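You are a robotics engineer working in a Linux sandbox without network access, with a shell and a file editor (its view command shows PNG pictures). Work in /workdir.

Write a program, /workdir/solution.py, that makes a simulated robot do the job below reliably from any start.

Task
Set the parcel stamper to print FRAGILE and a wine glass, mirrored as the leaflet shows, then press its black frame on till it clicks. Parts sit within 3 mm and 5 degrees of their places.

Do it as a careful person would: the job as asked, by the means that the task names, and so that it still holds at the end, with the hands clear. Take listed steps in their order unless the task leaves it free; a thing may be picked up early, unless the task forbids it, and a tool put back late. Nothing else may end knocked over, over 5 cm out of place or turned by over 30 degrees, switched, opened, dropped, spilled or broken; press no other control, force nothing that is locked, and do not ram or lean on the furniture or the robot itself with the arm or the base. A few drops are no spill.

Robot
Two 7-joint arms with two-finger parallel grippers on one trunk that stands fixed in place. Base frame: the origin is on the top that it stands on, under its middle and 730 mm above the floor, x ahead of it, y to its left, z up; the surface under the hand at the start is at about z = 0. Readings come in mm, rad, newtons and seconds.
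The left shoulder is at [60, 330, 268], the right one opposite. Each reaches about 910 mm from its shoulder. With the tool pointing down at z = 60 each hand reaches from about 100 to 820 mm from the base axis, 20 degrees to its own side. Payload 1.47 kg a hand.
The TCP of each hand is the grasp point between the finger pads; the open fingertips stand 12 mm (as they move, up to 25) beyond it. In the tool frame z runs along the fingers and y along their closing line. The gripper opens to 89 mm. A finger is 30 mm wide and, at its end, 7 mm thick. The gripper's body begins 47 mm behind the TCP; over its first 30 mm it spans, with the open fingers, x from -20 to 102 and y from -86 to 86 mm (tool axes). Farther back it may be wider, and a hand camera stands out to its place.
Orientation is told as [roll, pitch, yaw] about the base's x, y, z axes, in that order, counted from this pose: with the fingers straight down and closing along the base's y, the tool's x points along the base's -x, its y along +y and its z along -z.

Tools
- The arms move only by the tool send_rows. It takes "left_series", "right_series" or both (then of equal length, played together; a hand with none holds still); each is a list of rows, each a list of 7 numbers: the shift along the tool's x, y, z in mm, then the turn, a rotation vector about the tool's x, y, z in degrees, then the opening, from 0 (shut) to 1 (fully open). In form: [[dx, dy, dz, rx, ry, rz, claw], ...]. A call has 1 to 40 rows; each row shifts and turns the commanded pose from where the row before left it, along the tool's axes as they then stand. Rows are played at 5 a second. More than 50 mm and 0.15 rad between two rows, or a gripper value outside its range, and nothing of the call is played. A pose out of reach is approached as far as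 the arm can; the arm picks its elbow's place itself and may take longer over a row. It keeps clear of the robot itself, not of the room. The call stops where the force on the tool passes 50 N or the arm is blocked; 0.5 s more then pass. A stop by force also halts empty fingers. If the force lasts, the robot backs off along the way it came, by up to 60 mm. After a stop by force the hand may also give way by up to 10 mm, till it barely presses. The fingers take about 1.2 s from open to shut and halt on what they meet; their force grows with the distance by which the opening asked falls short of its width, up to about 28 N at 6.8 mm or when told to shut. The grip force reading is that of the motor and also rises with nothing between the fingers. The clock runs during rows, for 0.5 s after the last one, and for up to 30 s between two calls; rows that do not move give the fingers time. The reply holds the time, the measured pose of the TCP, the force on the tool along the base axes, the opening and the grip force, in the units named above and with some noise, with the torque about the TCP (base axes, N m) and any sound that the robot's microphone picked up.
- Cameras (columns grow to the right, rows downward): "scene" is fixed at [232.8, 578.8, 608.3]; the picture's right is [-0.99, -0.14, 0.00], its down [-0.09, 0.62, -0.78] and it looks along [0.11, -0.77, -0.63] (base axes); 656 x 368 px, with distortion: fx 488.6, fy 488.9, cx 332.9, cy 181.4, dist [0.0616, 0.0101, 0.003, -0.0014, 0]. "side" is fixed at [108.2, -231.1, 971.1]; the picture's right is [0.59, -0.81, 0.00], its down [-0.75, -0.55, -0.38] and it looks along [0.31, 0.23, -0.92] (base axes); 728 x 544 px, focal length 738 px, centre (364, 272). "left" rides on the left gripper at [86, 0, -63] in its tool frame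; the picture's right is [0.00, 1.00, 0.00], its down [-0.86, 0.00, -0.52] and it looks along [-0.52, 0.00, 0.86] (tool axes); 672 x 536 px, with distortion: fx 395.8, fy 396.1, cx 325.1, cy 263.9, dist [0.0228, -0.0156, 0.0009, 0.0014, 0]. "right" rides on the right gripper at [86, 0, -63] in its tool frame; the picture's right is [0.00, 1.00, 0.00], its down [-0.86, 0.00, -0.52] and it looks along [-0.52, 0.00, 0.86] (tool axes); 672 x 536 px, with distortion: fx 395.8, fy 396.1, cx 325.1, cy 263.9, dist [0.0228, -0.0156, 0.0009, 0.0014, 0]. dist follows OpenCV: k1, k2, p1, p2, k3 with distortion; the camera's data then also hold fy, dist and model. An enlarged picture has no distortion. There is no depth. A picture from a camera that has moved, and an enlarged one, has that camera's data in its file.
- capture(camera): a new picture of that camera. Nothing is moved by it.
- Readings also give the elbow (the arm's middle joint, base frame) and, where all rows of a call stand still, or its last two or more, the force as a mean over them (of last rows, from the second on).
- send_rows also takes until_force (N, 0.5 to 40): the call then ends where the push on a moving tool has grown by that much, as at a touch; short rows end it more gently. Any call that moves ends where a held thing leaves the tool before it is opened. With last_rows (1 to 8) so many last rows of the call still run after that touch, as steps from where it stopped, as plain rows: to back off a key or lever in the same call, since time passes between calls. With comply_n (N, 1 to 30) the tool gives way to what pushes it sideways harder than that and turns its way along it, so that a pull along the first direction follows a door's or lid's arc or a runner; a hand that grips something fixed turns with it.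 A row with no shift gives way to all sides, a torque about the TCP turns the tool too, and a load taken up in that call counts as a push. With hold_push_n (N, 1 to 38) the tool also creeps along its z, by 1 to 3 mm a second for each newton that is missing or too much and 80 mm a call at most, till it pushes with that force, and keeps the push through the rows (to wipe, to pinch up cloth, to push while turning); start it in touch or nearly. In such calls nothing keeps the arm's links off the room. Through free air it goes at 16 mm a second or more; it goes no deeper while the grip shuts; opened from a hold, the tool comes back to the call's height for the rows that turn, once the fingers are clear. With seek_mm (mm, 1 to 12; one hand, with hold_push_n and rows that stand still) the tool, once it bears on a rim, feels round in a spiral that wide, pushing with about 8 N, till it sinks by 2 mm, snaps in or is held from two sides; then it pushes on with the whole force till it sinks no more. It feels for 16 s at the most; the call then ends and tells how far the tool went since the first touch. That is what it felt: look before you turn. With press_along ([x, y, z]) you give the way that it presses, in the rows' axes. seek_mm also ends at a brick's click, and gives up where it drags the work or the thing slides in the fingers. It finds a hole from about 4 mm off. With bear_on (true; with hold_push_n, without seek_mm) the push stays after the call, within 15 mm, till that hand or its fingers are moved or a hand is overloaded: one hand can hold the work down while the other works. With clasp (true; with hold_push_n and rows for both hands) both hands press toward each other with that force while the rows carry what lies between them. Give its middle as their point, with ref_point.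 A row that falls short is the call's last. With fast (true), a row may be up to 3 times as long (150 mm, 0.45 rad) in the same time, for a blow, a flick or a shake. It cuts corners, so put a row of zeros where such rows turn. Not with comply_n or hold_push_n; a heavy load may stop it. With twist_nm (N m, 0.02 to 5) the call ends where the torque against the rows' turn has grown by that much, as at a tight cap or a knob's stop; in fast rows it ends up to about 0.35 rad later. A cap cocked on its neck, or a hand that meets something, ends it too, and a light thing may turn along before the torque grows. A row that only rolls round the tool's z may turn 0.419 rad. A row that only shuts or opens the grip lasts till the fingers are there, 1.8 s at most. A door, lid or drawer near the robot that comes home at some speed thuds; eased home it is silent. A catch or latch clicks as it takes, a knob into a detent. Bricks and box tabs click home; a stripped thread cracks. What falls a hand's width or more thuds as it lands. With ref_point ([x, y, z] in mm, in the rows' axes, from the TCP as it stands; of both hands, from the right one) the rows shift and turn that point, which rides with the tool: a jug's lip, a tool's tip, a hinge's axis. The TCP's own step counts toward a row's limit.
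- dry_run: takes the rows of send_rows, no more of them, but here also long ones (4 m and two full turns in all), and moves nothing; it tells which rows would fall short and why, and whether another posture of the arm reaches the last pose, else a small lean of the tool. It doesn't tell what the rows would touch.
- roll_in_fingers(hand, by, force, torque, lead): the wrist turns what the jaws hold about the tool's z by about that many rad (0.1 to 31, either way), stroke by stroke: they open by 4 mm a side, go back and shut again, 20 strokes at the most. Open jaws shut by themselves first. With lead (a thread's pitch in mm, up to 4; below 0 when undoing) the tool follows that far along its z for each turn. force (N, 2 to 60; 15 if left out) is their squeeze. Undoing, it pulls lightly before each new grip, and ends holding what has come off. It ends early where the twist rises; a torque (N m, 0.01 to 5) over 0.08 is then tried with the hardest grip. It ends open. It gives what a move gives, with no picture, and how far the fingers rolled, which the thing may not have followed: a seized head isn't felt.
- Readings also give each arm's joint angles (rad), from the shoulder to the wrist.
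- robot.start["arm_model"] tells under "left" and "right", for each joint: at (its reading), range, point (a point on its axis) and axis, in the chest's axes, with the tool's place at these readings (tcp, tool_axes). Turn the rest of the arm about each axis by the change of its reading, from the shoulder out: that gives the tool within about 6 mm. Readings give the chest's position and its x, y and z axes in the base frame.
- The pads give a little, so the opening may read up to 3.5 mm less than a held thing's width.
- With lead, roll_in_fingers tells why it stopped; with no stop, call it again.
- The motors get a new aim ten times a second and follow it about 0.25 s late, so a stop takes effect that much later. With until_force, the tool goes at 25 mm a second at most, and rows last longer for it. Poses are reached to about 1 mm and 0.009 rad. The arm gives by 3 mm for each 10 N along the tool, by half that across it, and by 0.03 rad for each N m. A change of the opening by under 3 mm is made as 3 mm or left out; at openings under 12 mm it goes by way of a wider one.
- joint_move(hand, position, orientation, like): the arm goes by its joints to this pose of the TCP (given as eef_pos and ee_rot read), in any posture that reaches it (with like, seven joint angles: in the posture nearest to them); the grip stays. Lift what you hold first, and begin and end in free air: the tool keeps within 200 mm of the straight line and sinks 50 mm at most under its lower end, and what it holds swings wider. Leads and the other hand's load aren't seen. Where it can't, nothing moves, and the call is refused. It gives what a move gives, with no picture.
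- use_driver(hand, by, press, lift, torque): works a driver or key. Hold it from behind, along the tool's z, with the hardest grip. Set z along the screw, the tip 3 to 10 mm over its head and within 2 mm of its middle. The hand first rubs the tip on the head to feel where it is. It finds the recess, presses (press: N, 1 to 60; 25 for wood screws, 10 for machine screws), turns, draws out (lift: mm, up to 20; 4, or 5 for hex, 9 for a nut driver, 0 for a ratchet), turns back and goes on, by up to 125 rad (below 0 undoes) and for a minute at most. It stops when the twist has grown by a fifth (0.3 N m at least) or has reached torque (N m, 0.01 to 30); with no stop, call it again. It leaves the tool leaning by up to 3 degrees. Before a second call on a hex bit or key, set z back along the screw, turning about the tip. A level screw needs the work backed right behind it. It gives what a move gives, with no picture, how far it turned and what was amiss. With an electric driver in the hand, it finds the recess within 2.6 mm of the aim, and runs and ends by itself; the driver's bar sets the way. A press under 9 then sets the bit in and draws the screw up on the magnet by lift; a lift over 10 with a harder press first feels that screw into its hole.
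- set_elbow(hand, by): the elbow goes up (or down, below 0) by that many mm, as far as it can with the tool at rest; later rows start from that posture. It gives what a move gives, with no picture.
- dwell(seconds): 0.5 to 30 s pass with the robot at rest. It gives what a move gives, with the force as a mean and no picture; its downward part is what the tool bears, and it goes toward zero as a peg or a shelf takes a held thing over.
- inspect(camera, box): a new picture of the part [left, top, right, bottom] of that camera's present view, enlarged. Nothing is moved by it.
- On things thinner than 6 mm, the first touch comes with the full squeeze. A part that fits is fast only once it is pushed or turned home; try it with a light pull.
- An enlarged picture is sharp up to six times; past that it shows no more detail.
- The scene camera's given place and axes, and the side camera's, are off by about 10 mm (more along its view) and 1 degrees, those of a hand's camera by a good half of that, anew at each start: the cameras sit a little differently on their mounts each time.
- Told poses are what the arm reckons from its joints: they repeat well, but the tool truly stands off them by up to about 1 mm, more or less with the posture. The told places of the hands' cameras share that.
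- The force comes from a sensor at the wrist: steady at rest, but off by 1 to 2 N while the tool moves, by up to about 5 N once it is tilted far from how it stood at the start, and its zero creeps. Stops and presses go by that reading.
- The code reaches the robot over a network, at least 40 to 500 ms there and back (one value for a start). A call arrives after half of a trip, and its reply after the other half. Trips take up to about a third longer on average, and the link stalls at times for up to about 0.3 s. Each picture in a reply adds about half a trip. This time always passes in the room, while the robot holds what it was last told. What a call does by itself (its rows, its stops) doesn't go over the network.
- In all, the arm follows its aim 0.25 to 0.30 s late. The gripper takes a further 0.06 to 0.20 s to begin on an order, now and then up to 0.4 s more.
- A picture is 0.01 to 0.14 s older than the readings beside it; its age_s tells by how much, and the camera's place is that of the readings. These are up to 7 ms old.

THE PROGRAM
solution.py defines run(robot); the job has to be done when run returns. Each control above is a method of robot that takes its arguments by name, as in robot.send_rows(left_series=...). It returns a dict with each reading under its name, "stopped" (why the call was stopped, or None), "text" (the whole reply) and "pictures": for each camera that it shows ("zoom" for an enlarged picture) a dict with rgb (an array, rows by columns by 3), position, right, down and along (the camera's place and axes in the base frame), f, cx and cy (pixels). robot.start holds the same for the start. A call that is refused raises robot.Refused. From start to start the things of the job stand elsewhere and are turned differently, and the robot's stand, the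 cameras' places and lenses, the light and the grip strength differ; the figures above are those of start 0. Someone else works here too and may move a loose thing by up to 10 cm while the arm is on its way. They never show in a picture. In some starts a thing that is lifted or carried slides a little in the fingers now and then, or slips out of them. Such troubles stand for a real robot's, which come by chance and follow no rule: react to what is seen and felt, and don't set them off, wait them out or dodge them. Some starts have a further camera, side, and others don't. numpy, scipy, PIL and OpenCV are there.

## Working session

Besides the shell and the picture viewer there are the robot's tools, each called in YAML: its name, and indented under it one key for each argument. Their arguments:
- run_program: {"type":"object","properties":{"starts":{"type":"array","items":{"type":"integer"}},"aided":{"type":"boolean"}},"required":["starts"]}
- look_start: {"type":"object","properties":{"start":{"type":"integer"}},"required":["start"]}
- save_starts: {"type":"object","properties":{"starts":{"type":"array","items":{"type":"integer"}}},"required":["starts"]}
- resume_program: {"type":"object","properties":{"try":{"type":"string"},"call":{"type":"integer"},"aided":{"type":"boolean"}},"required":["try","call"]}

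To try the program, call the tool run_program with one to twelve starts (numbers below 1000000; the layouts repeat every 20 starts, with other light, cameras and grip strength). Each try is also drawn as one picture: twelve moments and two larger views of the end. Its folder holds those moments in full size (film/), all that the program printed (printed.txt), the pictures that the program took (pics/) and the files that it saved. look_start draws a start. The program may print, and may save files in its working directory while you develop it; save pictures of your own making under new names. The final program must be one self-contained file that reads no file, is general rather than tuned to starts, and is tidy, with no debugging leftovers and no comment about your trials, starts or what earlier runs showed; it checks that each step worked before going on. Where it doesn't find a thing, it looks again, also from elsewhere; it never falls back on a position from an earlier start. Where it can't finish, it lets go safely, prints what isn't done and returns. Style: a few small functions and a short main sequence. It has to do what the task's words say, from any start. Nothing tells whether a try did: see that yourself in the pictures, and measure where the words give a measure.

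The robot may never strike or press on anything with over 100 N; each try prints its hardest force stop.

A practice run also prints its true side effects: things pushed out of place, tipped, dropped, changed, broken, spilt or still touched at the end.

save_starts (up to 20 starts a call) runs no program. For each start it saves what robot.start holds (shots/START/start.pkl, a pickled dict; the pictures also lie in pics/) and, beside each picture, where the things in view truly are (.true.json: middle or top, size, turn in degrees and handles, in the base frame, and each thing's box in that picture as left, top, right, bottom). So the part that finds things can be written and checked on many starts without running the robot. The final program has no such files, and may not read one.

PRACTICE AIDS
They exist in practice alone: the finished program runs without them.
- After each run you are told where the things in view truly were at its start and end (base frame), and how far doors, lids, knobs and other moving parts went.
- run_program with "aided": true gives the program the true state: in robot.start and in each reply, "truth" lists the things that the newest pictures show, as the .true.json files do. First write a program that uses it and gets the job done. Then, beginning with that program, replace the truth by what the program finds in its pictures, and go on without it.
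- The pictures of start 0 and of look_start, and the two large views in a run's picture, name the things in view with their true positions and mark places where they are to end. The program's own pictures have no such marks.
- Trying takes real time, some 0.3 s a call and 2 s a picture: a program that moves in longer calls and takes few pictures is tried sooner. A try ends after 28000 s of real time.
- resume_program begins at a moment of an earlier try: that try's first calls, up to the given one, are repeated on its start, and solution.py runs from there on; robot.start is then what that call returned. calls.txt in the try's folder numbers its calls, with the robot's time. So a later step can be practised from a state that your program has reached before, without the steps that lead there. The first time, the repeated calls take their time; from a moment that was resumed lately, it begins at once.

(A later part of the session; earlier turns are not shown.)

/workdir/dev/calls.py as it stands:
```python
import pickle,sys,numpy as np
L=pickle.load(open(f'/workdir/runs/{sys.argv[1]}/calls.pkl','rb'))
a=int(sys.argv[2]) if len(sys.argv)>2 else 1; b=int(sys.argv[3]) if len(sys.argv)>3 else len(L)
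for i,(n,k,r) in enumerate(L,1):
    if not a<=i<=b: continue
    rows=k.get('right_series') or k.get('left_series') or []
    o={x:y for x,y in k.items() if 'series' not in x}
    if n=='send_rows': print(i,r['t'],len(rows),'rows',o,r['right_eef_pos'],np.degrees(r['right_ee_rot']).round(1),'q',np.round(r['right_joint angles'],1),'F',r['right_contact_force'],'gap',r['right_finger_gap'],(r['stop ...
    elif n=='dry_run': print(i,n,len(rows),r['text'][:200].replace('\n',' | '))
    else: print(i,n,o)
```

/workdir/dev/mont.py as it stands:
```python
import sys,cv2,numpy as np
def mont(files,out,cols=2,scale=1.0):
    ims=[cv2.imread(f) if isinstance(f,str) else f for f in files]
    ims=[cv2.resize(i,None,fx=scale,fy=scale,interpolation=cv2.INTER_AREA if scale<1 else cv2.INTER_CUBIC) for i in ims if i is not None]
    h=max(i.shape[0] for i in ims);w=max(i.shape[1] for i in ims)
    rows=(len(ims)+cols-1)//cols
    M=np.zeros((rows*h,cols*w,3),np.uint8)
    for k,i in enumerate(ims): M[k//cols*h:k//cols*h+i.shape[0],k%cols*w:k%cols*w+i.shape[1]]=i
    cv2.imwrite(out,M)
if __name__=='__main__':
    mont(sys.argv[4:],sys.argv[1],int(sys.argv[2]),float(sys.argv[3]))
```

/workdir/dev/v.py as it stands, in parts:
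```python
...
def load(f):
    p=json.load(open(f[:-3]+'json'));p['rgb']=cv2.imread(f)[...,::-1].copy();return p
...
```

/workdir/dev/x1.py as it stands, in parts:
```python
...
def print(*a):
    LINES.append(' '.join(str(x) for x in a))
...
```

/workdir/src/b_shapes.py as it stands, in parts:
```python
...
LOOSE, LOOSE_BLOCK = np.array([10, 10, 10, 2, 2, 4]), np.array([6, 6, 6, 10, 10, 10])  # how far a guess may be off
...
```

run_program:
  starts: [5,12,19,1,2,3,4,6,7,11,14,17]

```text
start 5: the program ran to its end; ended at 135 s after 98 calls; force stops 2, the hardest at 109 N; side effects: type r is still touched; picture: runs/011_start5/film.png
truly, at the start (base frame, mm): letter f block middle [488.0, 3.0, 21.0], turned 114.0 degrees; letter r block middle [405.0, -557.0, 9.0], turned -71.0 degrees; letter a block middle [431.0, 97.0, 21.0], turned -33.0 degrees; letter g block middle [451.0, -353.0, 21.0], turned -91.0 degrees; letter i block middle [297.0, -170.0, 21.0], turned -55.0 degrees; letter l block middle [305.0, -437.0, 21.0], turned -52.0 degrees; letter e block middle [418.0, 2.0, 21.0], turned -57.0 degrees; wine glass block middle [374.0, -308.0, 21.0], turned 148.0 degrees; retaining frame middle [468.0, -165.0, 12.0], turned -84.0 degrees; letter o block middle [302.0, 50.0, 21.0], turned -94.0 degrees; type holder middle [362.0, -180.0, 19.0], turned -90.0 degrees; green work board middle [372.0, -180.0, 9.0], turned -90.0 degrees; letter t block middle [277.0, -330.0, 21.0], turned -87.0 degrees; letter p block middle [432.0, -410.0, 21.0], turned 94.0 degrees; leaflet middle [643.0, -163.0, 133.0], turned -92.0 degrees; orange t-shirt middle [340.0, 341.0, 31.0], its own corners (two of the hem, then the upper outer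 ends) [[353.0, 307.0, 7.0], [357.0, 334.0, 1.0], [425.0, 399.0, 1.0], [238.0, 313.0, 1.0]], the middle of its top edge [322.0, 385.0, 2.0], 21% lying open
truly, at the end (base frame, mm): letter f block middle [363.0, -254.0, 35.0], turned -90.0 degrees; letter r block middle [286.0, -231.0, 76.0], turned 90.0 degrees; letter a block middle [431.0, 97.0, 21.0], turned -33.0 degrees; letter g block middle [451.0, -353.0, 21.0], turned -91.0 degrees; letter i block middle [297.0, -170.0, 21.0], turned -55.0 degrees; letter l block middle [305.0, -437.0, 21.0], turned -52.0 degrees; letter e block middle [418.0, 2.0, 21.0], turned -57.0 degrees; wine glass block middle [374.0, -308.0, 21.0], turned 148.0 degrees; retaining frame middle [468.0, -165.0, 12.0], turned -84.0 degrees; letter t block middle [277.0, -330.0, 21.0], turned -87.0 degrees; type holder middle [362.0, -180.0, 19.0], turned -90.0 degrees; green work board middle [372.0, -180.0, 9.0], turned -90.0 degrees; letter p block middle [432.0, -410.0, 21.0], turned 94.0 degrees; letter o block middle [302.0, 50.0, 21.0], turned -94.0 degrees; orange t-shirt middle [340.0, 341.0, 31.0], its own corners (two of the hem, then the upper outer ends) [[353.0, 307.0, 7.0], [357.0, 334.0, 1.0], [425.0, 399.0, 1.0], [238.0, 313.0, 1.0]], the middle of its top edge [322.0, 385.0, 2.0], 21% lying open; leaflet middle [643.0, -163.0, 133.0], turned -92.0 degrees
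Traceback (most recent call last):
  File "solution.py", line 946, in run
    job(robot, hand, bench); end = 'DONE'
    ~~~^^^^^^^^^^^^^^^^^^^^
  File "solution.py", line 861, in job
    put(hand, bench, name)
    ~~~^^^^^^^^^^^^^^^^^^^
  File "solution.py", line 834, in put
    set_down(hand, bench, cost)
    ~~~~~~~~^^^^^^^^^^^^^^^^^^^
  File "solution.py", line 908, in new
    pre = hand.load; r = old(hand, bench, *a); say(hand, bench, r, pre, *a); return r
                         ~~~^^^^^^^^^^^^^^^^^
  File "solution.py", line 768, in set_down
    raise Unfinished("there is no room to set a part down")
<run_path>.Unfinished: there is no room to set a part down
 cpu 9 pics 32

start 12: the program ran to its end; ended at 378 s after 297 calls; force stops 0; side effects: none; picture: runs/011_start12/film.png
truly, at the start (base frame, mm): letter f block middle [328.0, -91.0, 21.0], turned -124.0 degrees; letter r block middle [346.0, -532.0, 21.0], turned 153.0 degrees; letter a block middle [183.0, 16.0, 21.0], turned 115.0 degrees; letter g block middle [464.0, -248.0, 21.0], turned 0.0 degrees; letter i block middle [260.0, 58.0, 21.0], turned -116.0 degrees; letter l block middle [314.0, -599.0, 9.0], turned 168.0 degrees; letter e block middle [375.0, -52.0, 21.0], turned 92.0 degrees; wine glass block middle [349.0, -374.0, 21.0], turned 111.0 degrees; retaining frame middle [412.0, -230.0, 12.0], turned -90.0 degrees; letter o block middle [252.0, 0.0, 21.0], turned -94.0 degrees; leaflet middle [595.0, -265.0, 133.0], turned -88.0 degrees; orange t-shirt middle [290.0, 291.0, 31.0], its own corners (two of the hem, then the upper outer ends) [[303.0, 257.0, 7.0], [307.0, 284.0, 1.0], [375.0, 349.0, 1.0], [188.0, 263.0, 1.0]], the middle of its top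 edge [272.0, 335.0, 2.0], 21% lying open; type holder middle [312.0, -230.0, 19.0], turned -90.0 degrees; green work board middle [322.0, -230.0, 9.0], turned -90.0 degrees; letter p block middle [382.0, -460.0, 21.0], turned 94.0 degrees; letter t block middle [227.0, -380.0, 21.0], turned -87.0 degrees
truly, at the end (base frame, mm): letter f block middle [313.0, -303.0, 35.0], turned -90.0 degrees; letter r block middle [313.0, -283.0, 35.0], turned -90.0 degrees; letter a block middle [313.0, -261.0, 35.0], turned -90.0 degrees; letter g block middle [313.0, -240.0, 35.0], turned -90.0 degrees; letter i block middle [313.0, -220.0, 35.0], turned 90.0 degrees; letter l block middle [313.0, -199.0, 35.0], turned -90.0 degrees; letter e block middle [313.0, -178.0, 35.0], turned -90.0 degrees; wine glass block middle [313.0, -157.0, 35.0], turned -90.0 degrees; retaining frame middle [313.0, -230.0, 38.0], turned 90.0 degrees; type holder middle [313.0, -230.0, 19.0], turned -90.0 degrees; green work board middle [322.0, -230.0, 9.0], turned -90.0 degrees; letter t block middle [227.0, -380.0, 21.0], turned -87.0 degrees; letter p block middle [382.0, -460.0, 21.0], turned 94.0 degrees; leaflet middle [595.0, -265.0, 133.0], turned -88.0 degrees; red tape gun middle [201.0, 534.0, 29.0], turned 10.0 degrees; letter o block middle [252.0, 0.0, 21.0], turned -94.0 degrees
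DONE cpu 14 pics 71

start 19: the program ran to its end; ended at 471 s after 344 calls; force stops 0; side effects: none; picture: runs/011_start19/film.png
truly, at the start (base frame, mm): letter f block middle [503.0, 12.0, 21.0], turned 0.0 degrees; letter r block middle [405.0, -465.0, 21.0], turned 164.0 degrees; letter a block middle [299.0, -73.0, 21.0], turned -160.0 degrees; letter g block middle [384.0, -319.0, 21.0], turned 45.0 degrees; letter i block middle [363.0, 238.0, 9.0], turned 92.0 degrees; letter l block middle [302.0, -353.0, 21.0], turned -87.0 degrees; letter e block middle [398.0, -262.0, 21.0], turned 134.0 degrees; wine glass block middle [330.0, 16.0, 21.0], turned -144.0 degrees; retaining frame middle [462.0, -130.0, 12.0], turned -90.0 degrees; type holder middle [362.0, -130.0, 19.0], turned -90.0 degrees; letter p block middle [432.0, -360.0, 21.0], turned 94.0 degrees; letter t block middle [277.0, -280.0, 21.0], turned -87.0 degrees; letter o block middle [302.0, 100.0, 21.0], turned -94.0 degrees; green work board middle [372.0, -130.0, 9.0], turned -90.0 degrees; leaflet middle [638.0, -63.0, 133.0], turned -90.0 degrees; orange t-shirt middle [340.0, 391.0, 31.0], its own corners (two of the hem, then the upper outer ends) [[353.0, 357.0, 7.0], [357.0, 384.0, 1.0], [425.0, 449.0, 1.0], [238.0, 363.0, 1.0]], the middle of its top edge [322.0, 435.0, 2.0], 21% lying open
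truly, at the end (base frame, mm): letter f block middle [363.0, -203.0, 35.0], turned -91.0 degrees; letter r block middle [363.0, -182.0, 35.0], turned -90.0 degrees; letter a block middle [363.0, -160.0, 35.0], turned -90.0 degrees; letter g block middle [363.0, -140.0, 35.0], turned -90.0 degrees; letter i block middle [363.0, -119.0, 35.0], turned -90.0 degrees; letter l block middle [363.0, -97.0, 35.0], turned -90.0 degrees; letter e block middle [363.0, -77.0, 35.0], turned -90.0 degrees; wine glass block middle [363.0, -56.0, 35.0], turned -90.0 degrees; retaining frame middle [363.0, -129.0, 38.0], turned 89.0 degrees; type holder middle [363.0, -129.0, 19.0], turned -90.0 degrees; green work board middle [372.0, -130.0, 9.0], turned -90.0 degrees; letter t block middle [277.0, -280.0, 21.0], turned -87.0 degrees; letter p block middle [432.0, -360.0, 21.0], turned 94.0 degrees; leaflet middle [638.0, -63.0, 133.0], turned -90.0 degrees; red tape gun middle [251.0, 634.0, 29.0], turned 10.0 degrees; orange t-shirt middle [340.0, 391.0, 31.0], its own corners (two of the hem, then the upper outer ends) [[353.0, 357.0, 7.0], [357.0, 384.0, 1.0], [425.0, 449.0, 1.0], [238.0, 363.0, 1.0]], the middle of its top edge [322.0, 435.0, 2.0], 21% lying open
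DONE cpu 15 pics 77

start 1: the program ran to its end; ended at 258 s after 174 calls; force stops 0; side effects: none; picture: runs/011_start1/film.png
truly, at the start (base frame, mm): letter f block middle [393.0, 130.0, 21.0], turned -119.0 degrees; letter r block middle [284.0, -290.0, 21.0], turned -107.0 degrees; letter a block middle [273.0, 37.0, 21.0], turned 135.0 degrees; letter g block middle [444.0, -209.0, 21.0], turned 112.0 degrees; letter i block middle [475.0, 170.0, 21.0], turned -53.0 degrees; letter l block middle [293.0, -399.0, 21.0], turned -164.0 degrees; letter e block middle [331.0, 58.0, 21.0], turned -12.0 degrees; wine glass block middle [450.0, -161.0, 21.0], turned 52.0 degrees; retaining frame middle [450.0, -25.0, 12.0], turned -94.0 degrees; type holder middle [362.0, -80.0, 19.0], turned -90.0 degrees; leaflet middle [646.0, -64.0, 133.0], turned -92.0 degrees; letter o block middle [302.0, 150.0, 21.0], turned -94.0 degrees; green work board middle [372.0, -80.0, 9.0], turned -90.0 degrees; orange t-shirt middle [340.0, 441.0, 31.0], its own corners (two of the hem, then the upper outer ends) [[353.0, 407.0, 7.0], [357.0, 434.0, 1.0], [425.0, 499.0, 1.0], [238.0, 413.0, 1.0]], the middle of its top edge [322.0, 485.0, 2.0], 21% lying open; letter p block middle [432.0, -310.0, 21.0], turned 94.0 degrees; letter t block middle [277.0, -230.0, 21.0], turned -87.0 degrees
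truly, at the end (base frame, mm): letter f block middle [363.0, -156.0, 35.0], turned -90.0 degrees; letter r block middle [364.0, -134.0, 35.0], turned -90.0 degrees; letter a block middle [363.0, -113.0, 35.0], turned -90.0 degrees; letter g block middle [363.0, -93.0, 35.0], turned -90.0 degrees; letter i block middle [364.0, -72.0, 35.0], turned 90.0 degrees; letter l block middle [294.0, -401.0, 21.0], turned -164.0 degrees; letter e block middle [332.0, 56.0, 21.0], turned -12.0 degrees; wine glass block middle [451.0, -163.0, 21.0], turned 52.0 degrees; retaining frame middle [451.0, -27.0, 12.0], turned -94.0 degrees; orange t-shirt middle [340.0, 441.0, 31.0], its own corners (two of the hem, then the upper outer ends) [[353.0, 407.0, 7.0], [357.0, 434.0, 1.0], [425.0, 499.0, 1.0], [238.0, 413.0, 1.0]], the middle of its top edge [322.0, 485.0, 2.0], 21% lying open; letter o block middle [303.0, 148.0, 21.0], turned -94.0 degrees; red tape gun middle [251.0, 684.0, 29.0], turned 10.0 degrees; type holder middle [363.0, -82.0, 19.0], turned -90.0 degrees; green work board middle [373.0, -82.0, 9.0], turned -90.0 degrees
Traceback (most recent call last):
  File "solution.py", line 946, in run
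    job(robot, hand, bench); end = 'DONE'
    ~~~^^^^^^^^^^^^^^^^^^^^
  File "solution.py", line 861, in job
    put(hand, bench, name)
    ~~~^^^^^^^^^^^^^^^^^^^
  File "solution.py", line 828, in put
    taken = find(hand, bench, name, near)
  File "solution.py", line 629, in find
    raise Unfinished(f"{name} wasn't found")
<run_path>.Unfinished: I wasn't found
 cpu 10 pics 46

start 2: the program ran to its end; ended at 747 s after 579 calls; force stops 0; side effects: none; picture: runs/011_start2/film.png
truly, at the start (base frame, mm): letter f block middle [423.0, -30.0, 21.0], turned 170.0 degrees; letter r block middle [232.0, -441.0, 21.0], turned 176.0 degrees; letter a block middle [249.0, 88.0, 21.0], turned -108.0 degrees; letter g block middle [422.0, -365.0, 21.0], turned -156.0 degrees; letter i block middle [400.0, 159.0, 21.0], turned 140.0 degrees; letter l block middle [298.0, -229.0, 21.0], turned 133.0 degrees; letter e block middle [412.0, -228.0, 21.0], turned 91.0 degrees; wine glass block middle [492.0, -397.0, 21.0], turned 23.0 degrees; retaining frame middle [462.0, -180.0, 12.0], turned -90.0 degrees; type holder middle [362.0, -180.0, 19.0], turned -90.0 degrees; letter o block middle [302.0, 50.0, 21.0], turned -94.0 degrees; letter p block middle [432.0, -410.0, 21.0], turned 94.0 degrees; green work board middle [372.0, -180.0, 9.0], turned -90.0 degrees; leaflet middle [636.0, -142.0, 133.0], turned -90.0 degrees; letter t block middle [277.0, -330.0, 21.0], turned -87.0 degrees; orange t-shirt middle [340.0, 341.0, 31.0], its own corners (two of the hem, then the upper outer ends) [[353.0, 307.0, 7.0], [357.0, 334.0, 1.0], [425.0, 399.0, 1.0], [238.0, 313.0, 1.0]], the middle of its top edge [322.0, 385.0, 2.0], 21% lying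 open
truly, at the end (base frame, mm): letter f block middle [363.0, -253.0, 35.0], turned -90.0 degrees; letter r block middle [363.0, -232.0, 35.0], turned -90.0 degrees; letter a block middle [363.0, -211.0, 35.0], turned -90.0 degrees; letter g block middle [363.0, -190.0, 35.0], turned -90.0 degrees; letter i block middle [363.0, -169.0, 35.0], turned 90.0 degrees; letter l block middle [363.0, -148.0, 35.0], turned -90.0 degrees; letter e block middle [363.0, -127.0, 35.0], turned -90.0 degrees; wine glass block middle [363.0, -106.0, 35.0], turned -90.0 degrees; retaining frame middle [363.0, -179.0, 38.0], turned 90.0 degrees; type holder middle [363.0, -179.0, 19.0], turned -90.0 degrees; green work board middle [372.0, -180.0, 9.0], turned -90.0 degrees; letter t block middle [277.0, -330.0, 21.0], turned -87.0 degrees; letter p block middle [432.0, -410.0, 21.0], turned 94.0 degrees; leaflet middle [636.0, -142.0, 133.0], turned -90.0 degrees; letter o block middle [302.0, 50.0, 21.0], turned -94.0 degrees; orange t-shirt middle [340.0, 341.0, 31.0], its own corners (two of the hem, then the upper outer ends) [[353.0, 307.0, 7.0], [357.0, 334.0, 1.0], [425.0, 399.0, 1.0], [238.0, 313.0, 1.0]], the middle of its top edge [322.0, 385.0, 2.0], 21% lying open
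DONE cpu 25 pics 133

start 3: the program ran to its end; ended at 361 s after 269 calls; force stops 0; side effects: none; picture: runs/011_start3/film.png
truly, at the start (base frame, mm): letter f block middle [473.0, -288.0, 21.0], turned 78.0 degrees; letter r block middle [506.0, -464.0, 21.0], turned -103.0 degrees; letter a block middle [276.0, 87.0, 21.0], turned 108.0 degrees; letter g block middle [514.0, -337.0, 21.0], turned 175.0 degrees; letter i block middle [287.0, -124.0, 21.0], turned 35.0 degrees; letter l block middle [391.0, -468.0, 21.0], turned -10.0 degrees; letter e block middle [395.0, -28.0, 21.0], turned 86.0 degrees; wine glass block middle [419.0, -416.0, 21.0], turned -43.0 degrees; retaining frame middle [444.0, -166.0, 12.0], turned 87.0 degrees; letter p block middle [432.0, -460.0, 21.0], turned 94.0 degrees; type holder middle [362.0, -230.0, 19.0], turned -90.0 degrees; letter t block middle [277.0, -380.0, 21.0], turned -87.0 degrees; leaflet middle [640.0, -262.0, 133.0], turned -90.0 degrees; green work board middle [372.0, -230.0, 9.0], turned -90.0 degrees; letter o block middle [302.0, 0.0, 21.0], turned -94.0 degrees; orange t-shirt middle [340.0, 291.0, 31.0], its own corners (two of the hem, then the upper outer ends) [[353.0, 257.0, 7.0], [357.0, 284.0, 1.0], [425.0, 349.0, 1.0], [239.0, 263.0, 1.0]], the middle of its top edge [322.0, 335.0, 2.0], 21% lying open
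truly, at the end (base frame, mm): letter f block middle [363.0, -303.0, 35.0], turned -90.0 degrees; letter r block middle [363.0, -282.0, 35.0], turned -90.0 degrees; letter a block middle [363.0, -261.0, 35.0], turned -90.0 degrees; letter g block middle [363.0, -240.0, 35.0], turned -90.0 degrees; letter i block middle [363.0, -220.0, 35.0], turned 90.0 degrees; letter l block middle [363.0, -198.0, 35.0], turned -90.0 degrees; letter e block middle [363.0, -177.0, 35.0], turned -90.0 degrees; wine glass block middle [363.0, -157.0, 35.0], turned -90.0 degrees; retaining frame middle [363.0, -230.0, 38.0], turned -90.0 degrees; type holder middle [363.0, -230.0, 19.0], turned -90.0 degrees; green work board middle [372.0, -230.0, 9.0], turned -90.0 degrees; letter t block middle [277.0, -380.0, 21.0], turned -87.0 degrees; letter p block middle [432.0, -460.0, 21.0], turned 94.0 degrees; leaflet middle [640.0, -262.0, 133.0], turned -90.0 degrees; letter o block middle [302.0, 0.0, 21.0], turned -94.0 degrees; orange t-shirt middle [340.0, 291.0, 31.0], its own corners (two of the hem, then the upper outer ends) [[353.0, 257.0, 7.0], [357.0, 284.0, 1.0], [425.0, 349.0, 1.0], [239.0, 263.0, 1.0]], the middle of its top edge [322.0, 335.0, 2.0], 21% lying open
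DONE cpu 12 pics 64

start 4: the program ran to its end; ended at 378 s after 277 calls; force stops 0; side effects: none; picture: runs/011_start4/film.png
truly, at the start (base frame, mm): letter f block middle [487.0, 20.0, 21.0], turned -145.0 degrees; letter r block middle [413.0, -515.0, 21.0], turned 150.0 degrees; letter a block middle [299.0, -175.0, 21.0], turned 8.0 degrees; letter g block middle [459.0, -363.0, 21.0], turned 148.0 degrees; letter i block middle [268.0, 116.0, 21.0], turned -115.0 degrees; letter l block middle [237.0, -488.0, 21.0], turned 101.0 degrees; letter e block middle [441.0, 33.0, 21.0], turned 43.0 degrees; wine glass block middle [349.0, -391.0, 21.0], turned 102.0 degrees; retaining frame middle [474.0, -166.0, 12.0], turned -99.0 degrees; letter o block middle [302.0, 50.0, 21.0], turned -94.0 degrees; type holder middle [362.0, -180.0, 19.0], turned -90.0 degrees; letter t block middle [277.0, -330.0, 21.0], turned -87.0 degrees; green work board middle [372.0, -180.0, 9.0], turned -90.0 degrees; letter p block middle [432.0, -410.0, 21.0], turned 94.0 degrees; leaflet middle [638.0, -109.0, 133.0], turned -91.0 degrees; orange t-shirt middle [340.0, 341.0, 31.0], its own corners (two of the hem, then the upper outer ends) [[353.0, 307.0, 7.0], [357.0, 334.0, 1.0], [425.0, 399.0, 1.0], [238.0, 313.0, 1.0]], the middle of its top edge [322.0, 385.0, 2.0], 21% lying open
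truly, at the end (base frame, mm): letter f block middle [363.0, -254.0, 35.0], turned -90.0 degrees; letter r block middle [363.0, -232.0, 35.0], turned -90.0 degrees; letter a block middle [363.0, -212.0, 35.0], turned -90.0 degrees; letter g block middle [363.0, -191.0, 35.0], turned -90.0 degrees; letter i block middle [363.0, -170.0, 35.0], turned 90.0 degrees; letter l block middle [363.0, -149.0, 35.0], turned -90.0 degrees; letter e block middle [363.0, -128.0, 35.0], turned -90.0 degrees; wine glass block middle [363.0, -107.0, 35.0], turned -90.0 degrees; retaining frame middle [363.0, -180.0, 38.0], turned 90.0 degrees; type holder middle [363.0, -180.0, 19.0], turned -90.0 degrees; green work board middle [373.0, -181.0, 9.0], turned -90.0 degrees; letter t block middle [278.0, -331.0, 21.0], turned -87.0 degrees; letter p block middle [433.0, -411.0, 21.0], turned 94.0 degrees; leaflet middle [638.0, -109.0, 133.0], turned -91.0 degrees; letter o block middle [302.0, 49.0, 21.0], turned -94.0 degrees; orange t-shirt middle [340.0, 341.0, 31.0], its own corners (two of the hem, then the upper outer ends) [[353.0, 307.0, 7.0], [357.0, 334.0, 1.0], [425.0, 399.0, 1.0], [238.0, 313.0, 1.0]], the middle of its top edge [322.0, 385.0, 2.0], 21% lying open
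DONE cpu 12 pics 64

start 6: the program ran to its end; ended at 386 s after 266 calls; force stops 0; side effects: none; picture: runs/011_start6/film.png
truly, at the start (base frame, mm): letter f block middle [342.0, -95.0, 21.0], turned 161.0 degrees; letter r block middle [385.0, -460.0, 21.0], turned 155.0 degrees; letter a block middle [473.0, 61.0, 21.0], turned -92.0 degrees; letter g block middle [461.0, -408.0, 21.0], turned 179.0 degrees; letter i block middle [293.0, -51.0, 21.0], turned 9.0 degrees; letter l block middle [327.0, -549.0, 21.0], turned -93.0 degrees; letter e block middle [350.0, -51.0, 21.0], turned -5.0 degrees; wine glass block middle [419.0, -380.0, 21.0], turned -129.0 degrees; retaining frame middle [462.0, -156.0, 12.0], turned -118.0 degrees; letter o block middle [302.0, 0.0, 21.0], turned -94.0 degrees; type holder middle [362.0, -230.0, 19.0], turned -90.0 degrees; green work board middle [372.0, -230.0, 9.0], turned -90.0 degrees; leaflet middle [637.0, -230.0, 133.0], turned -90.0 degrees; letter t block middle [277.0, -380.0, 21.0], turned -87.0 degrees; letter p block middle [432.0, -460.0, 21.0], turned 94.0 degrees; orange t-shirt middle [340.0, 291.0, 31.0], its own corners (two of the hem, then the upper outer ends) [[353.0, 257.0, 7.0], [357.0, 284.0, 1.0], [425.0, 349.0, 1.0], [238.0, 263.0, 1.0]], the middle of its top edge [322.0, 335.0, 2.0], 21% lying open
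truly, at the end (base frame, mm): letter f block middle [363.0, -302.0, 35.0], turned -90.0 degrees; letter r block middle [363.0, -281.0, 35.0], turned -90.0 degrees; letter a block middle [363.0, -260.0, 35.0], turned -90.0 degrees; letter g block middle [362.0, -240.0, 35.0], turned -90.0 degrees; letter i block middle [362.0, -218.0, 35.0], turned 90.0 degrees; letter l block middle [363.0, -197.0, 35.0], turned -90.0 degrees; letter e block middle [363.0, -177.0, 35.0], turned -90.0 degrees; wine glass block middle [363.0, -156.0, 35.0], turned -90.0 degrees; retaining frame middle [363.0, -229.0, 38.0], turned 90.0 degrees; type holder middle [363.0, -229.0, 19.0], turned -90.0 degrees; green work board middle [372.0, -230.0, 9.0], turned -90.0 degrees; letter t block middle [277.0, -380.0, 21.0], turned -87.0 degrees; letter p block middle [432.0, -460.0, 21.0], turned 94.0 degrees; leaflet middle [637.0, -230.0, 133.0], turned -90.0 degrees; letter o block middle [302.0, 0.0, 21.0], turned -94.0 degrees; orange t-shirt middle [340.0, 291.0, 31.0], its own corners (two of the hem, then the upper outer ends) [[353.0, 257.0, 7.0], [357.0, 284.0, 1.0], [425.0, 349.0, 1.0], [238.0, 263.0, 1.0]], the middle of its top edge [322.0, 335.0, 2.0], 21% lying open
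DONE cpu 12 pics 64

start 7: the program ran to its end; ended at 415 s after 295 calls; force stops 0; side effects: none; picture: runs/011_start7/film.png
truly, at the start (base frame, mm): letter f block middle [444.0, 41.0, 21.0], turned -130.0 degrees; letter r block middle [302.0, -490.0, 18.0], turned 178.0 degrees; letter a block middle [418.0, 187.0, 21.0], turned -84.0 degrees; letter g block middle [406.0, -259.0, 21.0], turned 52.0 degrees; letter i block middle [306.0, -54.0, 21.0], turned 28.0 degrees; letter l block middle [429.0, -423.0, 21.0], turned -126.0 degrees; letter e block middle [337.0, 54.0, 21.0], turned 157.0 degrees; wine glass block middle [354.0, -337.0, 21.0], turned 108.0 degrees; retaining frame middle [472.0, -85.0, 12.0], turned 72.0 degrees; letter o block middle [302.0, 100.0, 21.0], turned -94.0 degrees; orange t-shirt middle [340.0, 391.0, 31.0], its own corners (two of the hem, then the upper outer ends) [[353.0, 357.0, 7.0], [357.0, 384.0, 1.0], [425.0, 449.0, 1.0], [238.0, 363.0, 1.0]], the middle of its top edge [322.0, 435.0, 2.0], 21% lying open; type holder middle [362.0, -130.0, 19.0], turned -90.0 degrees; leaflet middle [643.0, -181.0, 133.0], turned -92.0 degrees; green work board middle [372.0, -130.0, 9.0], turned -90.0 degrees; letter p block middle [432.0, -360.0, 21.0], turned 94.0 degrees; letter t block middle [277.0, -280.0, 21.0], turned -87.0 degrees
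truly, at the end (base frame, mm): letter f block middle [362.0, -203.0, 35.0], turned -90.0 degrees; letter r block middle [362.0, -182.0, 35.0], turned -90.0 degrees; letter a block middle [362.0, -162.0, 35.0], turned -90.0 degrees; letter g block middle [363.0, -140.0, 35.0], turned -90.0 degrees; letter i block middle [362.0, -119.0, 35.0], turned -90.0 degrees; letter l block middle [362.0, -99.0, 35.0], turned -90.0 degrees; letter e block middle [362.0, -78.0, 35.0], turned -90.0 degrees; wine glass block middle [362.0, -57.0, 35.0], turned -90.0 degrees; retaining frame middle [362.0, -130.0, 38.0], turned -90.0 degrees; type holder middle [362.0, -130.0, 19.0], turned -90.0 degrees; green work board middle [372.0, -130.0, 9.0], turned -90.0 degrees; letter t block middle [277.0, -280.0, 21.0], turned -87.0 degrees; letter p block middle [432.0, -360.0, 21.0], turned 94.0 degrees; leaflet middle [643.0, -181.0, 133.0], turned -92.0 degrees; red tape gun middle [251.0, 634.0, 29.0], turned 10.0 degrees; orange t-shirt middle [340.0, 391.0, 31.0], its own corners (two of the hem, then the upper outer ends) [[353.0, 357.0, 7.0], [357.0, 384.0, 1.0], [425.0, 449.0, 1.0], [238.0, 363.0, 1.0]], the middle of its top edge [322.0, 435.0, 2.0], 21% lying open
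DONE cpu 13 pics 69

start 11: the program ran to its end; ended at 386 s after 267 calls; force stops 0; side effects: none; picture: runs/011_start11/film.png
truly, at the start (base frame, mm): letter f block middle [490.0, -4.0, 21.0], turned -44.0 degrees; letter r block middle [493.0, -428.0, 21.0], turned -11.0 degrees; letter a block middle [425.0, 183.0, 18.0], turned 6.0 degrees; letter g block middle [499.0, -379.0, 21.0], turned -64.0 degrees; letter i block middle [352.0, 148.0, 21.0], turned -18.0 degrees; letter l block middle [433.0, -526.0, 21.0], turned -29.0 degrees; letter e block middle [345.0, 5.0, 21.0], turned -33.0 degrees; wine glass block middle [377.0, -355.0, 21.0], turned -109.0 degrees; retaining frame middle [452.0, -218.0, 12.0], turned -69.0 degrees; type holder middle [362.0, -180.0, 19.0], turned -90.0 degrees; green work board middle [372.0, -180.0, 9.0], turned -90.0 degrees; letter o block middle [302.0, 50.0, 21.0], turned -94.0 degrees; letter t block middle [277.0, -330.0, 21.0], turned -87.0 degrees; leaflet middle [643.0, -206.0, 133.0], turned -92.0 degrees; orange t-shirt middle [340.0, 341.0, 31.0], its own corners (two of the hem, then the upper outer ends) [[353.0, 307.0, 7.0], [357.0, 334.0, 1.0], [425.0, 399.0, 1.0], [238.0, 313.0, 1.0]], the middle of its top edge [322.0, 385.0, 2.0], 21% lying open; letter p block middle [432.0, -410.0, 21.0], turned 94.0 degrees
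truly, at the end (base frame, mm): letter f block middle [364.0, -253.0, 35.0], turned -90.0 degrees; letter r block middle [363.0, -232.0, 35.0], turned -90.0 degrees; letter a block middle [364.0, -211.0, 35.0], turned -90.0 degrees; letter g block middle [364.0, -190.0, 35.0], turned -90.0 degrees; letter i block middle [364.0, -169.0, 35.0], turned -90.0 degrees; letter l block middle [363.0, -148.0, 35.0], turned -90.0 degrees; letter e block middle [364.0, -127.0, 35.0], turned -90.0 degrees; wine glass block middle [363.0, -106.0, 35.0], turned -90.0 degrees; retaining frame middle [363.0, -180.0, 38.0], turned 90.0 degrees; type holder middle [363.0, -180.0, 19.0], turned -90.0 degrees; green work board middle [373.0, -181.0, 9.0], turned -90.0 degrees; letter t block middle [278.0, -330.0, 21.0], turned -87.0 degrees; letter p block middle [433.0, -410.0, 21.0], turned 94.0 degrees; leaflet middle [643.0, -206.0, 133.0], turned -92.0 degrees; letter o block middle [303.0, 50.0, 21.0], turned -94.0 degrees; orange t-shirt middle [340.0, 341.0, 31.0], its own corners (two of the hem, then the upper outer ends) [[353.0, 307.0, 7.0], [357.0, 334.0, 1.0], [425.0, 399.0, 1.0], [238.0, 313.0, 1.0]], the middle of its top edge [322.0, 385.0, 2.0], 21% lying open
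DONE cpu 12 pics 64

start 14: the program ran to its end; ended at 458 s after 285 calls; force stops 0; side effects: none; picture: runs/011_start14/film.png
truly, at the start (base frame, mm): letter f block middle [470.0, -181.0, 21.0], turned -155.0 degrees; letter r block middle [313.0, -329.0, 21.0], turned -20.0 degrees; letter a block middle [368.0, 102.0, 21.0], turned -76.0 degrees; letter g block middle [462.0, -236.0, 21.0], turned -69.0 degrees; letter i block middle [312.0, 232.0, 18.0], turned 31.0 degrees; letter l block middle [405.0, -437.0, 21.0], turned 166.0 degrees; letter e block middle [334.0, 17.0, 21.0], turned 113.0 degrees; wine glass block middle [488.0, -318.0, 21.0], turned 46.0 degrees; retaining frame middle [456.0, -37.0, 12.0], turned -94.0 degrees; leaflet middle [641.0, -203.0, 133.0], turned -93.0 degrees; letter p block middle [432.0, -360.0, 21.0], turned 94.0 degrees; type holder middle [362.0, -130.0, 19.0], turned -90.0 degrees; green work board middle [372.0, -130.0, 9.0], turned -90.0 degrees; letter t block middle [277.0, -280.0, 21.0], turned -87.0 degrees; letter o block middle [302.0, 100.0, 21.0], turned -94.0 degrees; orange t-shirt middle [340.0, 391.0, 31.0], its own corners (two of the hem, then the upper outer ends) [[353.0, 357.0, 7.0], [357.0, 384.0, 1.0], [425.0, 449.0, 1.0], [238.0, 363.0, 1.0]], the middle of its top edge [322.0, 435.0, 2.0], 21% lying open
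truly, at the end (base frame, mm): letter f block middle [362.0, -203.0, 35.0], turned -90.0 degrees; letter r block middle [362.0, -181.0, 35.0], turned -90.0 degrees; letter a block middle [362.0, -160.0, 35.0], turned -90.0 degrees; letter g block middle [362.0, -140.0, 35.0], turned -90.0 degrees; letter i block middle [362.0, -119.0, 35.0], turned -90.0 degrees; letter l block middle [362.0, -97.0, 35.0], turned -90.0 degrees; letter e block middle [362.0, -76.0, 35.0], turned -90.0 degrees; wine glass block middle [362.0, -55.0, 35.0], turned -90.0 degrees; retaining frame middle [362.0, -129.0, 38.0], turned 90.0 degrees; type holder middle [362.0, -129.0, 19.0], turned -90.0 degrees; green work board middle [372.0, -130.0, 9.0], turned -90.0 degrees; letter t block middle [277.0, -280.0, 21.0], turned -87.0 degrees; letter p block middle [432.0, -360.0, 21.0], turned 94.0 degrees; leaflet middle [641.0, -203.0, 133.0], turned -93.0 degrees; red tape gun middle [251.0, 634.0, 29.0], turned 10.0 degrees; orange t-shirt middle [340.0, 391.0, 31.0], its own corners (two of the hem, then the upper outer ends) [[353.0, 357.0, 7.0], [357.0, 384.0, 1.0], [425.0, 449.0, 1.0], [238.0, 363.0, 1.0]], the middle of its top edge [322.0, 435.0, 2.0], 21% lying open
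DONE cpu 13 pics 68

start 17: the program ran to its end; ended at 102 s after 81 calls; force stops 0; side effects: type r is still touched; picture: runs/011_start17/film.png
truly, at the start (base frame, mm): letter f block middle [387.0, -24.0, 21.0], turned -79.0 degrees; letter r block middle [221.0, -415.0, 19.0], turned -101.0 degrees; letter a block middle [307.0, -319.0, 21.0], turned -155.0 degrees; letter g block middle [482.0, -449.0, 21.0], turned -17.0 degrees; letter i block middle [254.0, 40.0, 21.0], turned -14.0 degrees; letter l block middle [270.0, -418.0, 21.0], turned 86.0 degrees; letter e block middle [341.0, -49.0, 21.0], turned -164.0 degrees; wine glass block middle [490.0, -373.0, 21.0], turned -119.0 degrees; retaining frame middle [462.0, -230.0, 12.0], turned -90.0 degrees; letter p block middle [432.0, -460.0, 21.0], turned 94.0 degrees; letter t block middle [277.0, -380.0, 21.0], turned -87.0 degrees; type holder middle [362.0, -230.0, 19.0], turned -90.0 degrees; green work board middle [372.0, -230.0, 9.0], turned -90.0 degrees; leaflet middle [637.0, -244.0, 133.0], turned -89.0 degrees; letter o block middle [302.0, 0.0, 21.0], turned -94.0 degrees; orange t-shirt middle [340.0, 291.0, 31.0], its own corners (two of the hem, then the upper outer ends) [[353.0, 257.0, 7.0], [357.0, 284.0, 1.0], [425.0, 349.0, 1.0], [238.0, 263.0, 1.0]], the middle of its top edge [322.0, 335.0, 2.0], 21% lying open
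truly, at the end (base frame, mm): letter f block middle [363.0, -303.0, 35.0], turned -90.0 degrees; letter r block middle [288.0, -280.0, 85.0], turned -180.0 degrees; letter a block middle [307.0, -319.0, 21.0], turned -155.0 degrees; letter g block middle [482.0, -449.0, 21.0], turned -17.0 degrees; letter i block middle [254.0, 40.0, 21.0], turned -14.0 degrees; letter l block middle [270.0, -418.0, 21.0], turned 86.0 degrees; letter e block middle [341.0, -49.0, 21.0], turned -164.0 degrees; wine glass block middle [490.0, -373.0, 21.0], turned -119.0 degrees; retaining frame middle [462.0, -230.0, 12.0], turned -90.0 degrees; type holder middle [362.0, -230.0, 19.0], turned -90.0 degrees; letter t block middle [277.0, -380.0, 21.0], turned -87.0 degrees; green work board middle [372.0, -230.0, 9.0], turned -90.0 degrees; letter p block middle [432.0, -460.0, 21.0], turned 94.0 degrees; letter o block middle [302.0, 0.0, 21.0], turned -94.0 degrees; red tape gun middle [251.0, 534.0, 29.0], turned 10.0 degrees; leaflet middle [637.0, -244.0, 133.0], turned -89.0 degrees
truly, parts that move: brown carton right wall turns from 90 (shut) to 0 (open) degrees: 2 at the start, 2 to 2 on the way, 2 at the end; brown carton back wall turns from 90 (shut) to 0 (open) degrees: 178 at the start, 178 to 178 on the way, 178 at the end; brown carton back top flap turns from 90 (shut) to 0 (open) degrees: 0 at the start, 0 to 0 on the way, 0 at the end
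Traceback (most recent call last):
  File "solution.py", line 946, in run
    job(robot, hand, bench); end = 'DONE'
    ~~~^^^^^^^^^^^^^^^^^^^^
  File "solution.py", line 861, in job
    put(hand, bench, name)
    ~~~^^^^^^^^^^^^^^^^^^^
  File "solution.py", line 834, in put
    set_down(hand, bench, cost)
    ~~~~~~~~^^^^^^^^^^^^^^^^^^^
  File "solution.py", line 908, in new
    pre = hand.load; r = old(hand, bench, *a); say(hand, bench, r, pre, *a); return r
                         ~~~^^^^^^^^^^^^^^^^^
  File "solution.py", line 768, in set_down
    raise Unfinished("there is no room to set a part down")
<run_path>.Unfinished: there is no room to set a part down
 cpu 9 pics 25
```

```bash
cd /workdir
for s in 5 17 1; do echo "== $s"; grep -v '^   seen' runs/011_start$s/log.txt | grep -v '^ *[~^]\|File\|^    [a-z]' | cut -c1-250; done; python3 dev/calls.py 011_start5 68 98 | cut -c1-330
```

```text
== 5
cast [ 0.03 -0.04] mount [-2.19 -4.46  9.65 -0.31  0.11  0.53] holder [ 361.11 -181.79    6.      0.      0.    -89.77]
pick F 0 0 t 61.5 OK gap 22.0 at [488.  -4.  76.] wrist -84 call 47 ov 12
   load True q0.70 [ 6.61 -0.24 39.4   0.6 ] was [ 5.5 -0.  41.   0. ] gap 22.0 ov 13
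   holder 0.58 [-0.92 -0.46 -0.22 -0.06]
   first [1.29 0.13 0.87] stopped in row 19 (right hand): the force on the tool changed by as mu
   NOT seated R q-0.13 ov 16
   !! call 65 t 90.9 [ 422. -596.   99.] gap 30.0  stopped in row 12 (right hand): the force on the tool passed its limit at 109 N (the readings are from after the stop); the commanded pose is now the measured o
pick 1 4 15 t 90.9 FAILED gap 30.0 at [ 422. -596.   99.] wrist -136 call 65 ov 16
   !! call 66 t 91.9 [ 422. -594.  104.] gap 30.0  stopped in row 2 (right hand): the arm was blocked; the commanded pose is now the measured one
   NOT seated R q-0.13 ov 17
   !! call 77 t 105.8 [ 422. -592.   99.] gap 30.0  stopped in row 12 (right hand): the force on the tool passed its limit at 50 N (the readings are from after the stop); the commanded pose is now the measured on
pick 2 4 15 t 105.8 FAILED gap 30.0 at [ 422. -592.   99.] wrist -135 call 77 ov 18
   !! call 78 t 107.0 [ 422. -591.  128.] gap 30.0  stopped in row 3 (right hand): the arm was blocked; the commanded pose is now the measured one
   NOT seated R q-0.13 ov 19
pick 3 8 27 t 127.3 OK gap 28.0 at [ 397. -538.   61.] wrist -45 call 94 ov 21
   load True q0.88 [   8.11    0.08   20.26 -137.9 ] was [  11.24   -0.     20.34 -122.  ] gap 28.0 ov 22
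Traceback (most recent call last):
<run_path>.Unfinished: there is no room to set a part down

== 17
cast [0.01 0.03] mount [ 1.43 -0.94 -2.66 -0.24  0.04 -0.  ] holder [ 362.03 -230.45    6.      0.      0.    -89.74]
pick F 0 0 t 65.7 OK gap 22.0 at [385. -19.  77.] wrist 131 call 47 ov 12
   load True q0.77 [ 5.97  0.76 40.01  0.29] was [ 5.5 -0.  41.   0. ] gap 22.0 ov 13
   holder 0.63 [-0.02 -0.66 -0.19  0.01]
   first [1.1  0.14 0.6 ] 
pick R 4 16 t 97.6 OK gap 18.4 at [ 231. -420.   74.] wrist -11 call 77 ov 16
   load True q0.69 [ 11.68   0.45  34.66 -53.45] was [  6.4   -0.    38.08 -42.  ] gap 18.4 ov 17
Traceback (most recent call last):
<run_path>.Unfinished: there is no room to set a part down

== 1
cast [-0.03  0.03] mount [ 5.46  1.28  1.7   0.15 -0.16 -0.37] holder [361.8  -79.56   6.    -0.    -0.   -90.19]
pick F 0 1 t 58.2 OK gap 22.1 at [396. 135.  76.] wrist -8 call 47 ov 12
   load True q0.71 [-5.05 -0.95 38.9   0.61] was [-5.5 -0.  41.   0. ] gap 22.1 ov 13
   holder 0.86 [ 0.58 -0.17  0.06 -0.04]
   first [0.74 0.51 1.51] stopped in row 19 (right hand): the force on the tool changed by as mu
pick R 0 0 t 88.3 OK gap 22.1 at [ 285. -284.   76.] wrist 100 call 69 ov 16
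   load True q0.75 [ 5.92  0.34 40.05 -0.  ] was [ 5.5 -0.  41.   0. ] gap 22.1 ov 17
   holder 0.61 [ 0.02  0.42 -0.08  0.3 ]
   first [0.48 0.18 0.25] 
pick A 0 0 t 116.9 OK gap 22.1 at [276.  32.  76.] wrist -77 call 91 ov 20
   load True q0.78 [ 5.73  0.36 42.41  0.02] was [ 5.5 -0.  41.   0. ] gap 22.1 ov 21
   holder 0.7 [0.08 0.39 0.17 0.39]
   first [0.07 0.33 0.1 ] 
pick G 0 0 t 153.5 OK gap 22.1 at [ 446. -214.   77.] wrist -97 call 114 ov 24
   load True q0.74 [ 4.88  0.25 39.91  0.53] was [ 5.5 -0.  41.   0. ] gap 22.1 ov 25
   holder 0.7 [-0.4   0.24 -0.13  0.33]
   first [-0.34  0.25  0.56] 
pick I 0 0 t 188.9 OK gap 22.1 at [478. 165.  76.] wrist -82 call 136 ov 28
   load True q0.81 [ 6.47  0.34 39.04  0.02] was [ 5.5 -0.  41.   0. ] gap 22.1 ov 29
   holder 0.81 [-0.95 -0.14  0.02  0.4 ]
   first [-0.2  -0.21 10.75] stopped in row 10 (right hand): the force on the tool changed by as mu
   seek [ 2.2  -3.91  0.45] 
   NOT seated I q0.90 ov 31
Traceback (most recent call last):
<run_path>.Unfinished: I wasn't found

68 inspect {'camera': 'right', 'box': [264, 230, 391, 332]}
69 dry_run 6 every row is in reach
70 97.8 10 rows {} [362.5, -569.0, 316.8] [ -0.1  21.2 -90. ] q [ 0.7 -0.5 -1.2  1.9 -0.1  1.6 -2.1] F [0.3, -0.2, -1.5] gap 30.0  
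71 inspect {'camera': 'right', 'box': [0, 0, 672, 536]}
72 inspect {'camera': 'right', 'box': [326, 208, 410, 275]}
73 99.7 1 rows {} [362.4, -568.8, 316.5] [ -0.1  21.1 -90.1] q [ 0.7 -0.5 -1.2  1.9 -0.1  1.6 -2.1] F [-0.2, -0.6, -1.1] gap 30.0  
74 joint_move {'hand': 'right', 'position': [361.43850363201807, -239.25528309206726, 212.93079265582804], 'orientation': [1.1102230246251565e-16, 0.36651914291880905, -1.5707963267948966], 'like': [np.float64(0.2924096451299441), -0.3, 0, 2.4, 0, 0.9, -0.9]}
75 dry_run 9 every row is in reach
76 102.6 1 rows {} [361.5, -239.1, 212.9] [  0.   21.  -89.9] q [ 0.6 -0.7 -0.5  2.6  0.1  1.  -1.4] F [-0.1, -0.7, -0.9] gap 30.0  
77 105.8 12 rows {} [421.6, -592.1, 99.3] [ -0.3  58.2 -72.3] q [ 1.7 -1.1 -2.3  1.3 -0.1  1.9 -2.4] F [-0.3, 0.7, -1.2] gap 30.0 stopped in row 12 (right hand): the force on the tool passed its limit at 50 N (the readings are from after the stop); the commanded pose is now the m 
78 107.0 3 rows {} [421.7, -591.1, 127.5] [  0.   58.1 -71.9] q [ 1.7 -1.  -2.2  1.3 -0.1  1.9 -2.3] F [-0.3, 0.6, -1.1] gap 30.0 stopped in row 3 (right hand): the arm was blocked; the commanded pose is now the measured one 
79 joint_move {'hand': 'right', 'position': [361.43850363201807, -239.25528309206726, 212.93079265582804], 'orientation': [1.1102230246251565e-16, 0.36651914291880905, -1.5707963267948966], 'like': [np.float64(0.2924096451299441), -0.3, 0, 2.4, 0, 0.9, -0.9]}
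80 inspect {'camera': 'right', 'box': [264, 230, 391, 331]}
81 dry_run 6 every row is in reach
82 112.9 10 rows {} [362.9, -569.3, 317.2] [  0.2  21.2 -89.9] q [ 0.7 -0.5 -1.2  1.9 -0.1  1.6 -2.1] F [-0.1, -0.7, -0.9] gap 30.0  
83 inspect {'camera': 'right', 'box': [0, 0, 672, 536]}
84 inspect {'camera': 'right', 'box': [325, 208, 409, 275]}
85 114.7 1 rows {} [362.7, -568.6, 316.9] [  0.2  21.1 -89.9] q [ 0.6 -0.5 -1.2  1.9 -0.1  1.6 -2.1] F [-0.1, -0.8, -0.8] gap 30.0  
86 joint_move {'hand': 'right', 'position': [361.43850363201807, -239.25528309206726, 212.93079265582804], 'orientation': [1.1102230246251565e-16, 0.36651914291880905, -1.5707963267948966], 'like': [np.float64(0.2924096451299441), -0.3, 0, 2.4, 0, 0.9, -0.9]}
87 dry_run 7 every row is in reach
88 117.8 1 rows {} [361.7, -238.6, 212.9] [ -0.1  21.  -90. ] q [ 0.6 -0.6 -0.5  2.6  0.1  1.  -1.4] F [-0.2, -0.6, -1.0] gap 36.8  
89 120.2 8 rows {} [391.5, -521.9, 94.4] [ -0.5 -28.8 -70.3] q [ 0.1 -0.2 -0.6  2.7 -1.2  0.5 -1.3] F [0.4, 0.6, 1.4] gap 36.8  
90 inspect {'camera': 'right', 'box': [120, 75, 541, 411]}
91 121.7 2 rows {} [389.6, -514.4, 63.3] [ -0.3 -38.4 -70.3] q [ 0.1 -0.1 -0.5  2.7 -1.6  0.5 -0.8] F [1.2, 1.0, 2.0] gap 36.8  
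92 125.1 14 rows {'until_force': 6} [398.0, -537.5, 31.9] [ -0.1 -38.3 -70.5] q [ 0.1  0.1 -0.5  2.6 -1.8  0.4 -0.6] F [1.2, 0.9, 2.8] gap 37.2  
93 126.5 1 rows {} [397.4, -537.4, 31.4] [ -0.2 -38.3 -70.5] q [ 0.1  0.1 -0.5  2.6 -1.8  0.4 -0.6] F [0.6, 1.0, 1.8] gap 28.0  
94 127.3 1 rows {} [397.3, -537.6, 60.8] [ -0.2 -38.3 -70.5] q [ 0.1  0.  -0.5  2.7 -1.7  0.4 -0.8] F [0.7, 1.2, 1.4] gap 28.0  
95 dry_run 12 every row is in reach
96 128.4 1 rows {} [396.4, -537.2, 98.5] [ -0.2 -38.2 -70.4] q [ 0.1 -0.2 -0.5  2.7 -1.5  0.5 -1. ] F [0.4, 1.2, 1.4] gap 28.0  
97 134.9 22 rows {} [286.2, -235.3, 106.0] [-0.2  0.3 90.3] q [-1.2 -0.4  1.3  2.5 -2.6 -0.8 -1.8] F [-0.3, -0.6, -0.4] gap 28.0  
98 inspect {'camera': 'right', 'box': [204, 272, 464, 480]}
```

```bash
cd /workdir; python3 dev/mont.py dev/m1.png 2 1.0 shots/5/pics/000_scene.png shots/5/pics/000_side.png runs/011_start5/pics/071_zoom.png shots/17/pics/000_scene.png; ls runs/011_start5/film; python3 - <<'E'
import json,glob
for s in (5,17,0):
  seen={}
  for f in glob.glob(f'/workdir/shots/{s}/pics/*.true.json'):
    d=json.load(open(f))
    for t in (d if isinstance(d,list) else d.get('things',d)):
        seen[t.get('name')]=t
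  for k,t in seen.items():
    if 'block' not in k: print(s,k,{a:b for a,b in t.items() if a in('middle','top','size','turn','turned')})
E
```

```text
00_0s.png
01_15s.png
02_28s.png
03_34s.png
04_48s.png
05_59s.png
06_78s.png
07_92s.png
08_106s.png
09_113s.png
10_127s.png
11_135s.png
5 retaining frame {'size': [192.0, 44.0, 11.0]}
5 type holder {'size': [192.0, 44.0, 26.0]}
5 green work board {'size': [700.0, 290.0, 18.0]}
5 leaflet {'size': [420.0, 193.0, 265.0]}
5 orange t-shirt {}
17 retaining frame {'size': [192.0, 44.0, 11.0]}
17 type holder {'size': [192.0, 44.0, 26.0]}
17 green work board {'size': [700.0, 290.0, 18.0]}
17 leaflet {'size': [420.0, 193.0, 265.0]}
17 orange t-shirt {}
0 retaining frame {'size': [192.0, 44.0, 11.0]}
0 type holder {'size': [192.0, 44.0, 26.0]}
0 leaflet {'size': [420.0, 193.0, 265.0]}
0 green work board {'size': [700.0, 290.0, 18.0]}
0 orange t-shirt {}[ WARN:0@0.097] global loadsave.cpp:275 findDecoder imread_('runs/011_start5/pics/071_zoom.png'): can't open/read file: check file path/integrity
```

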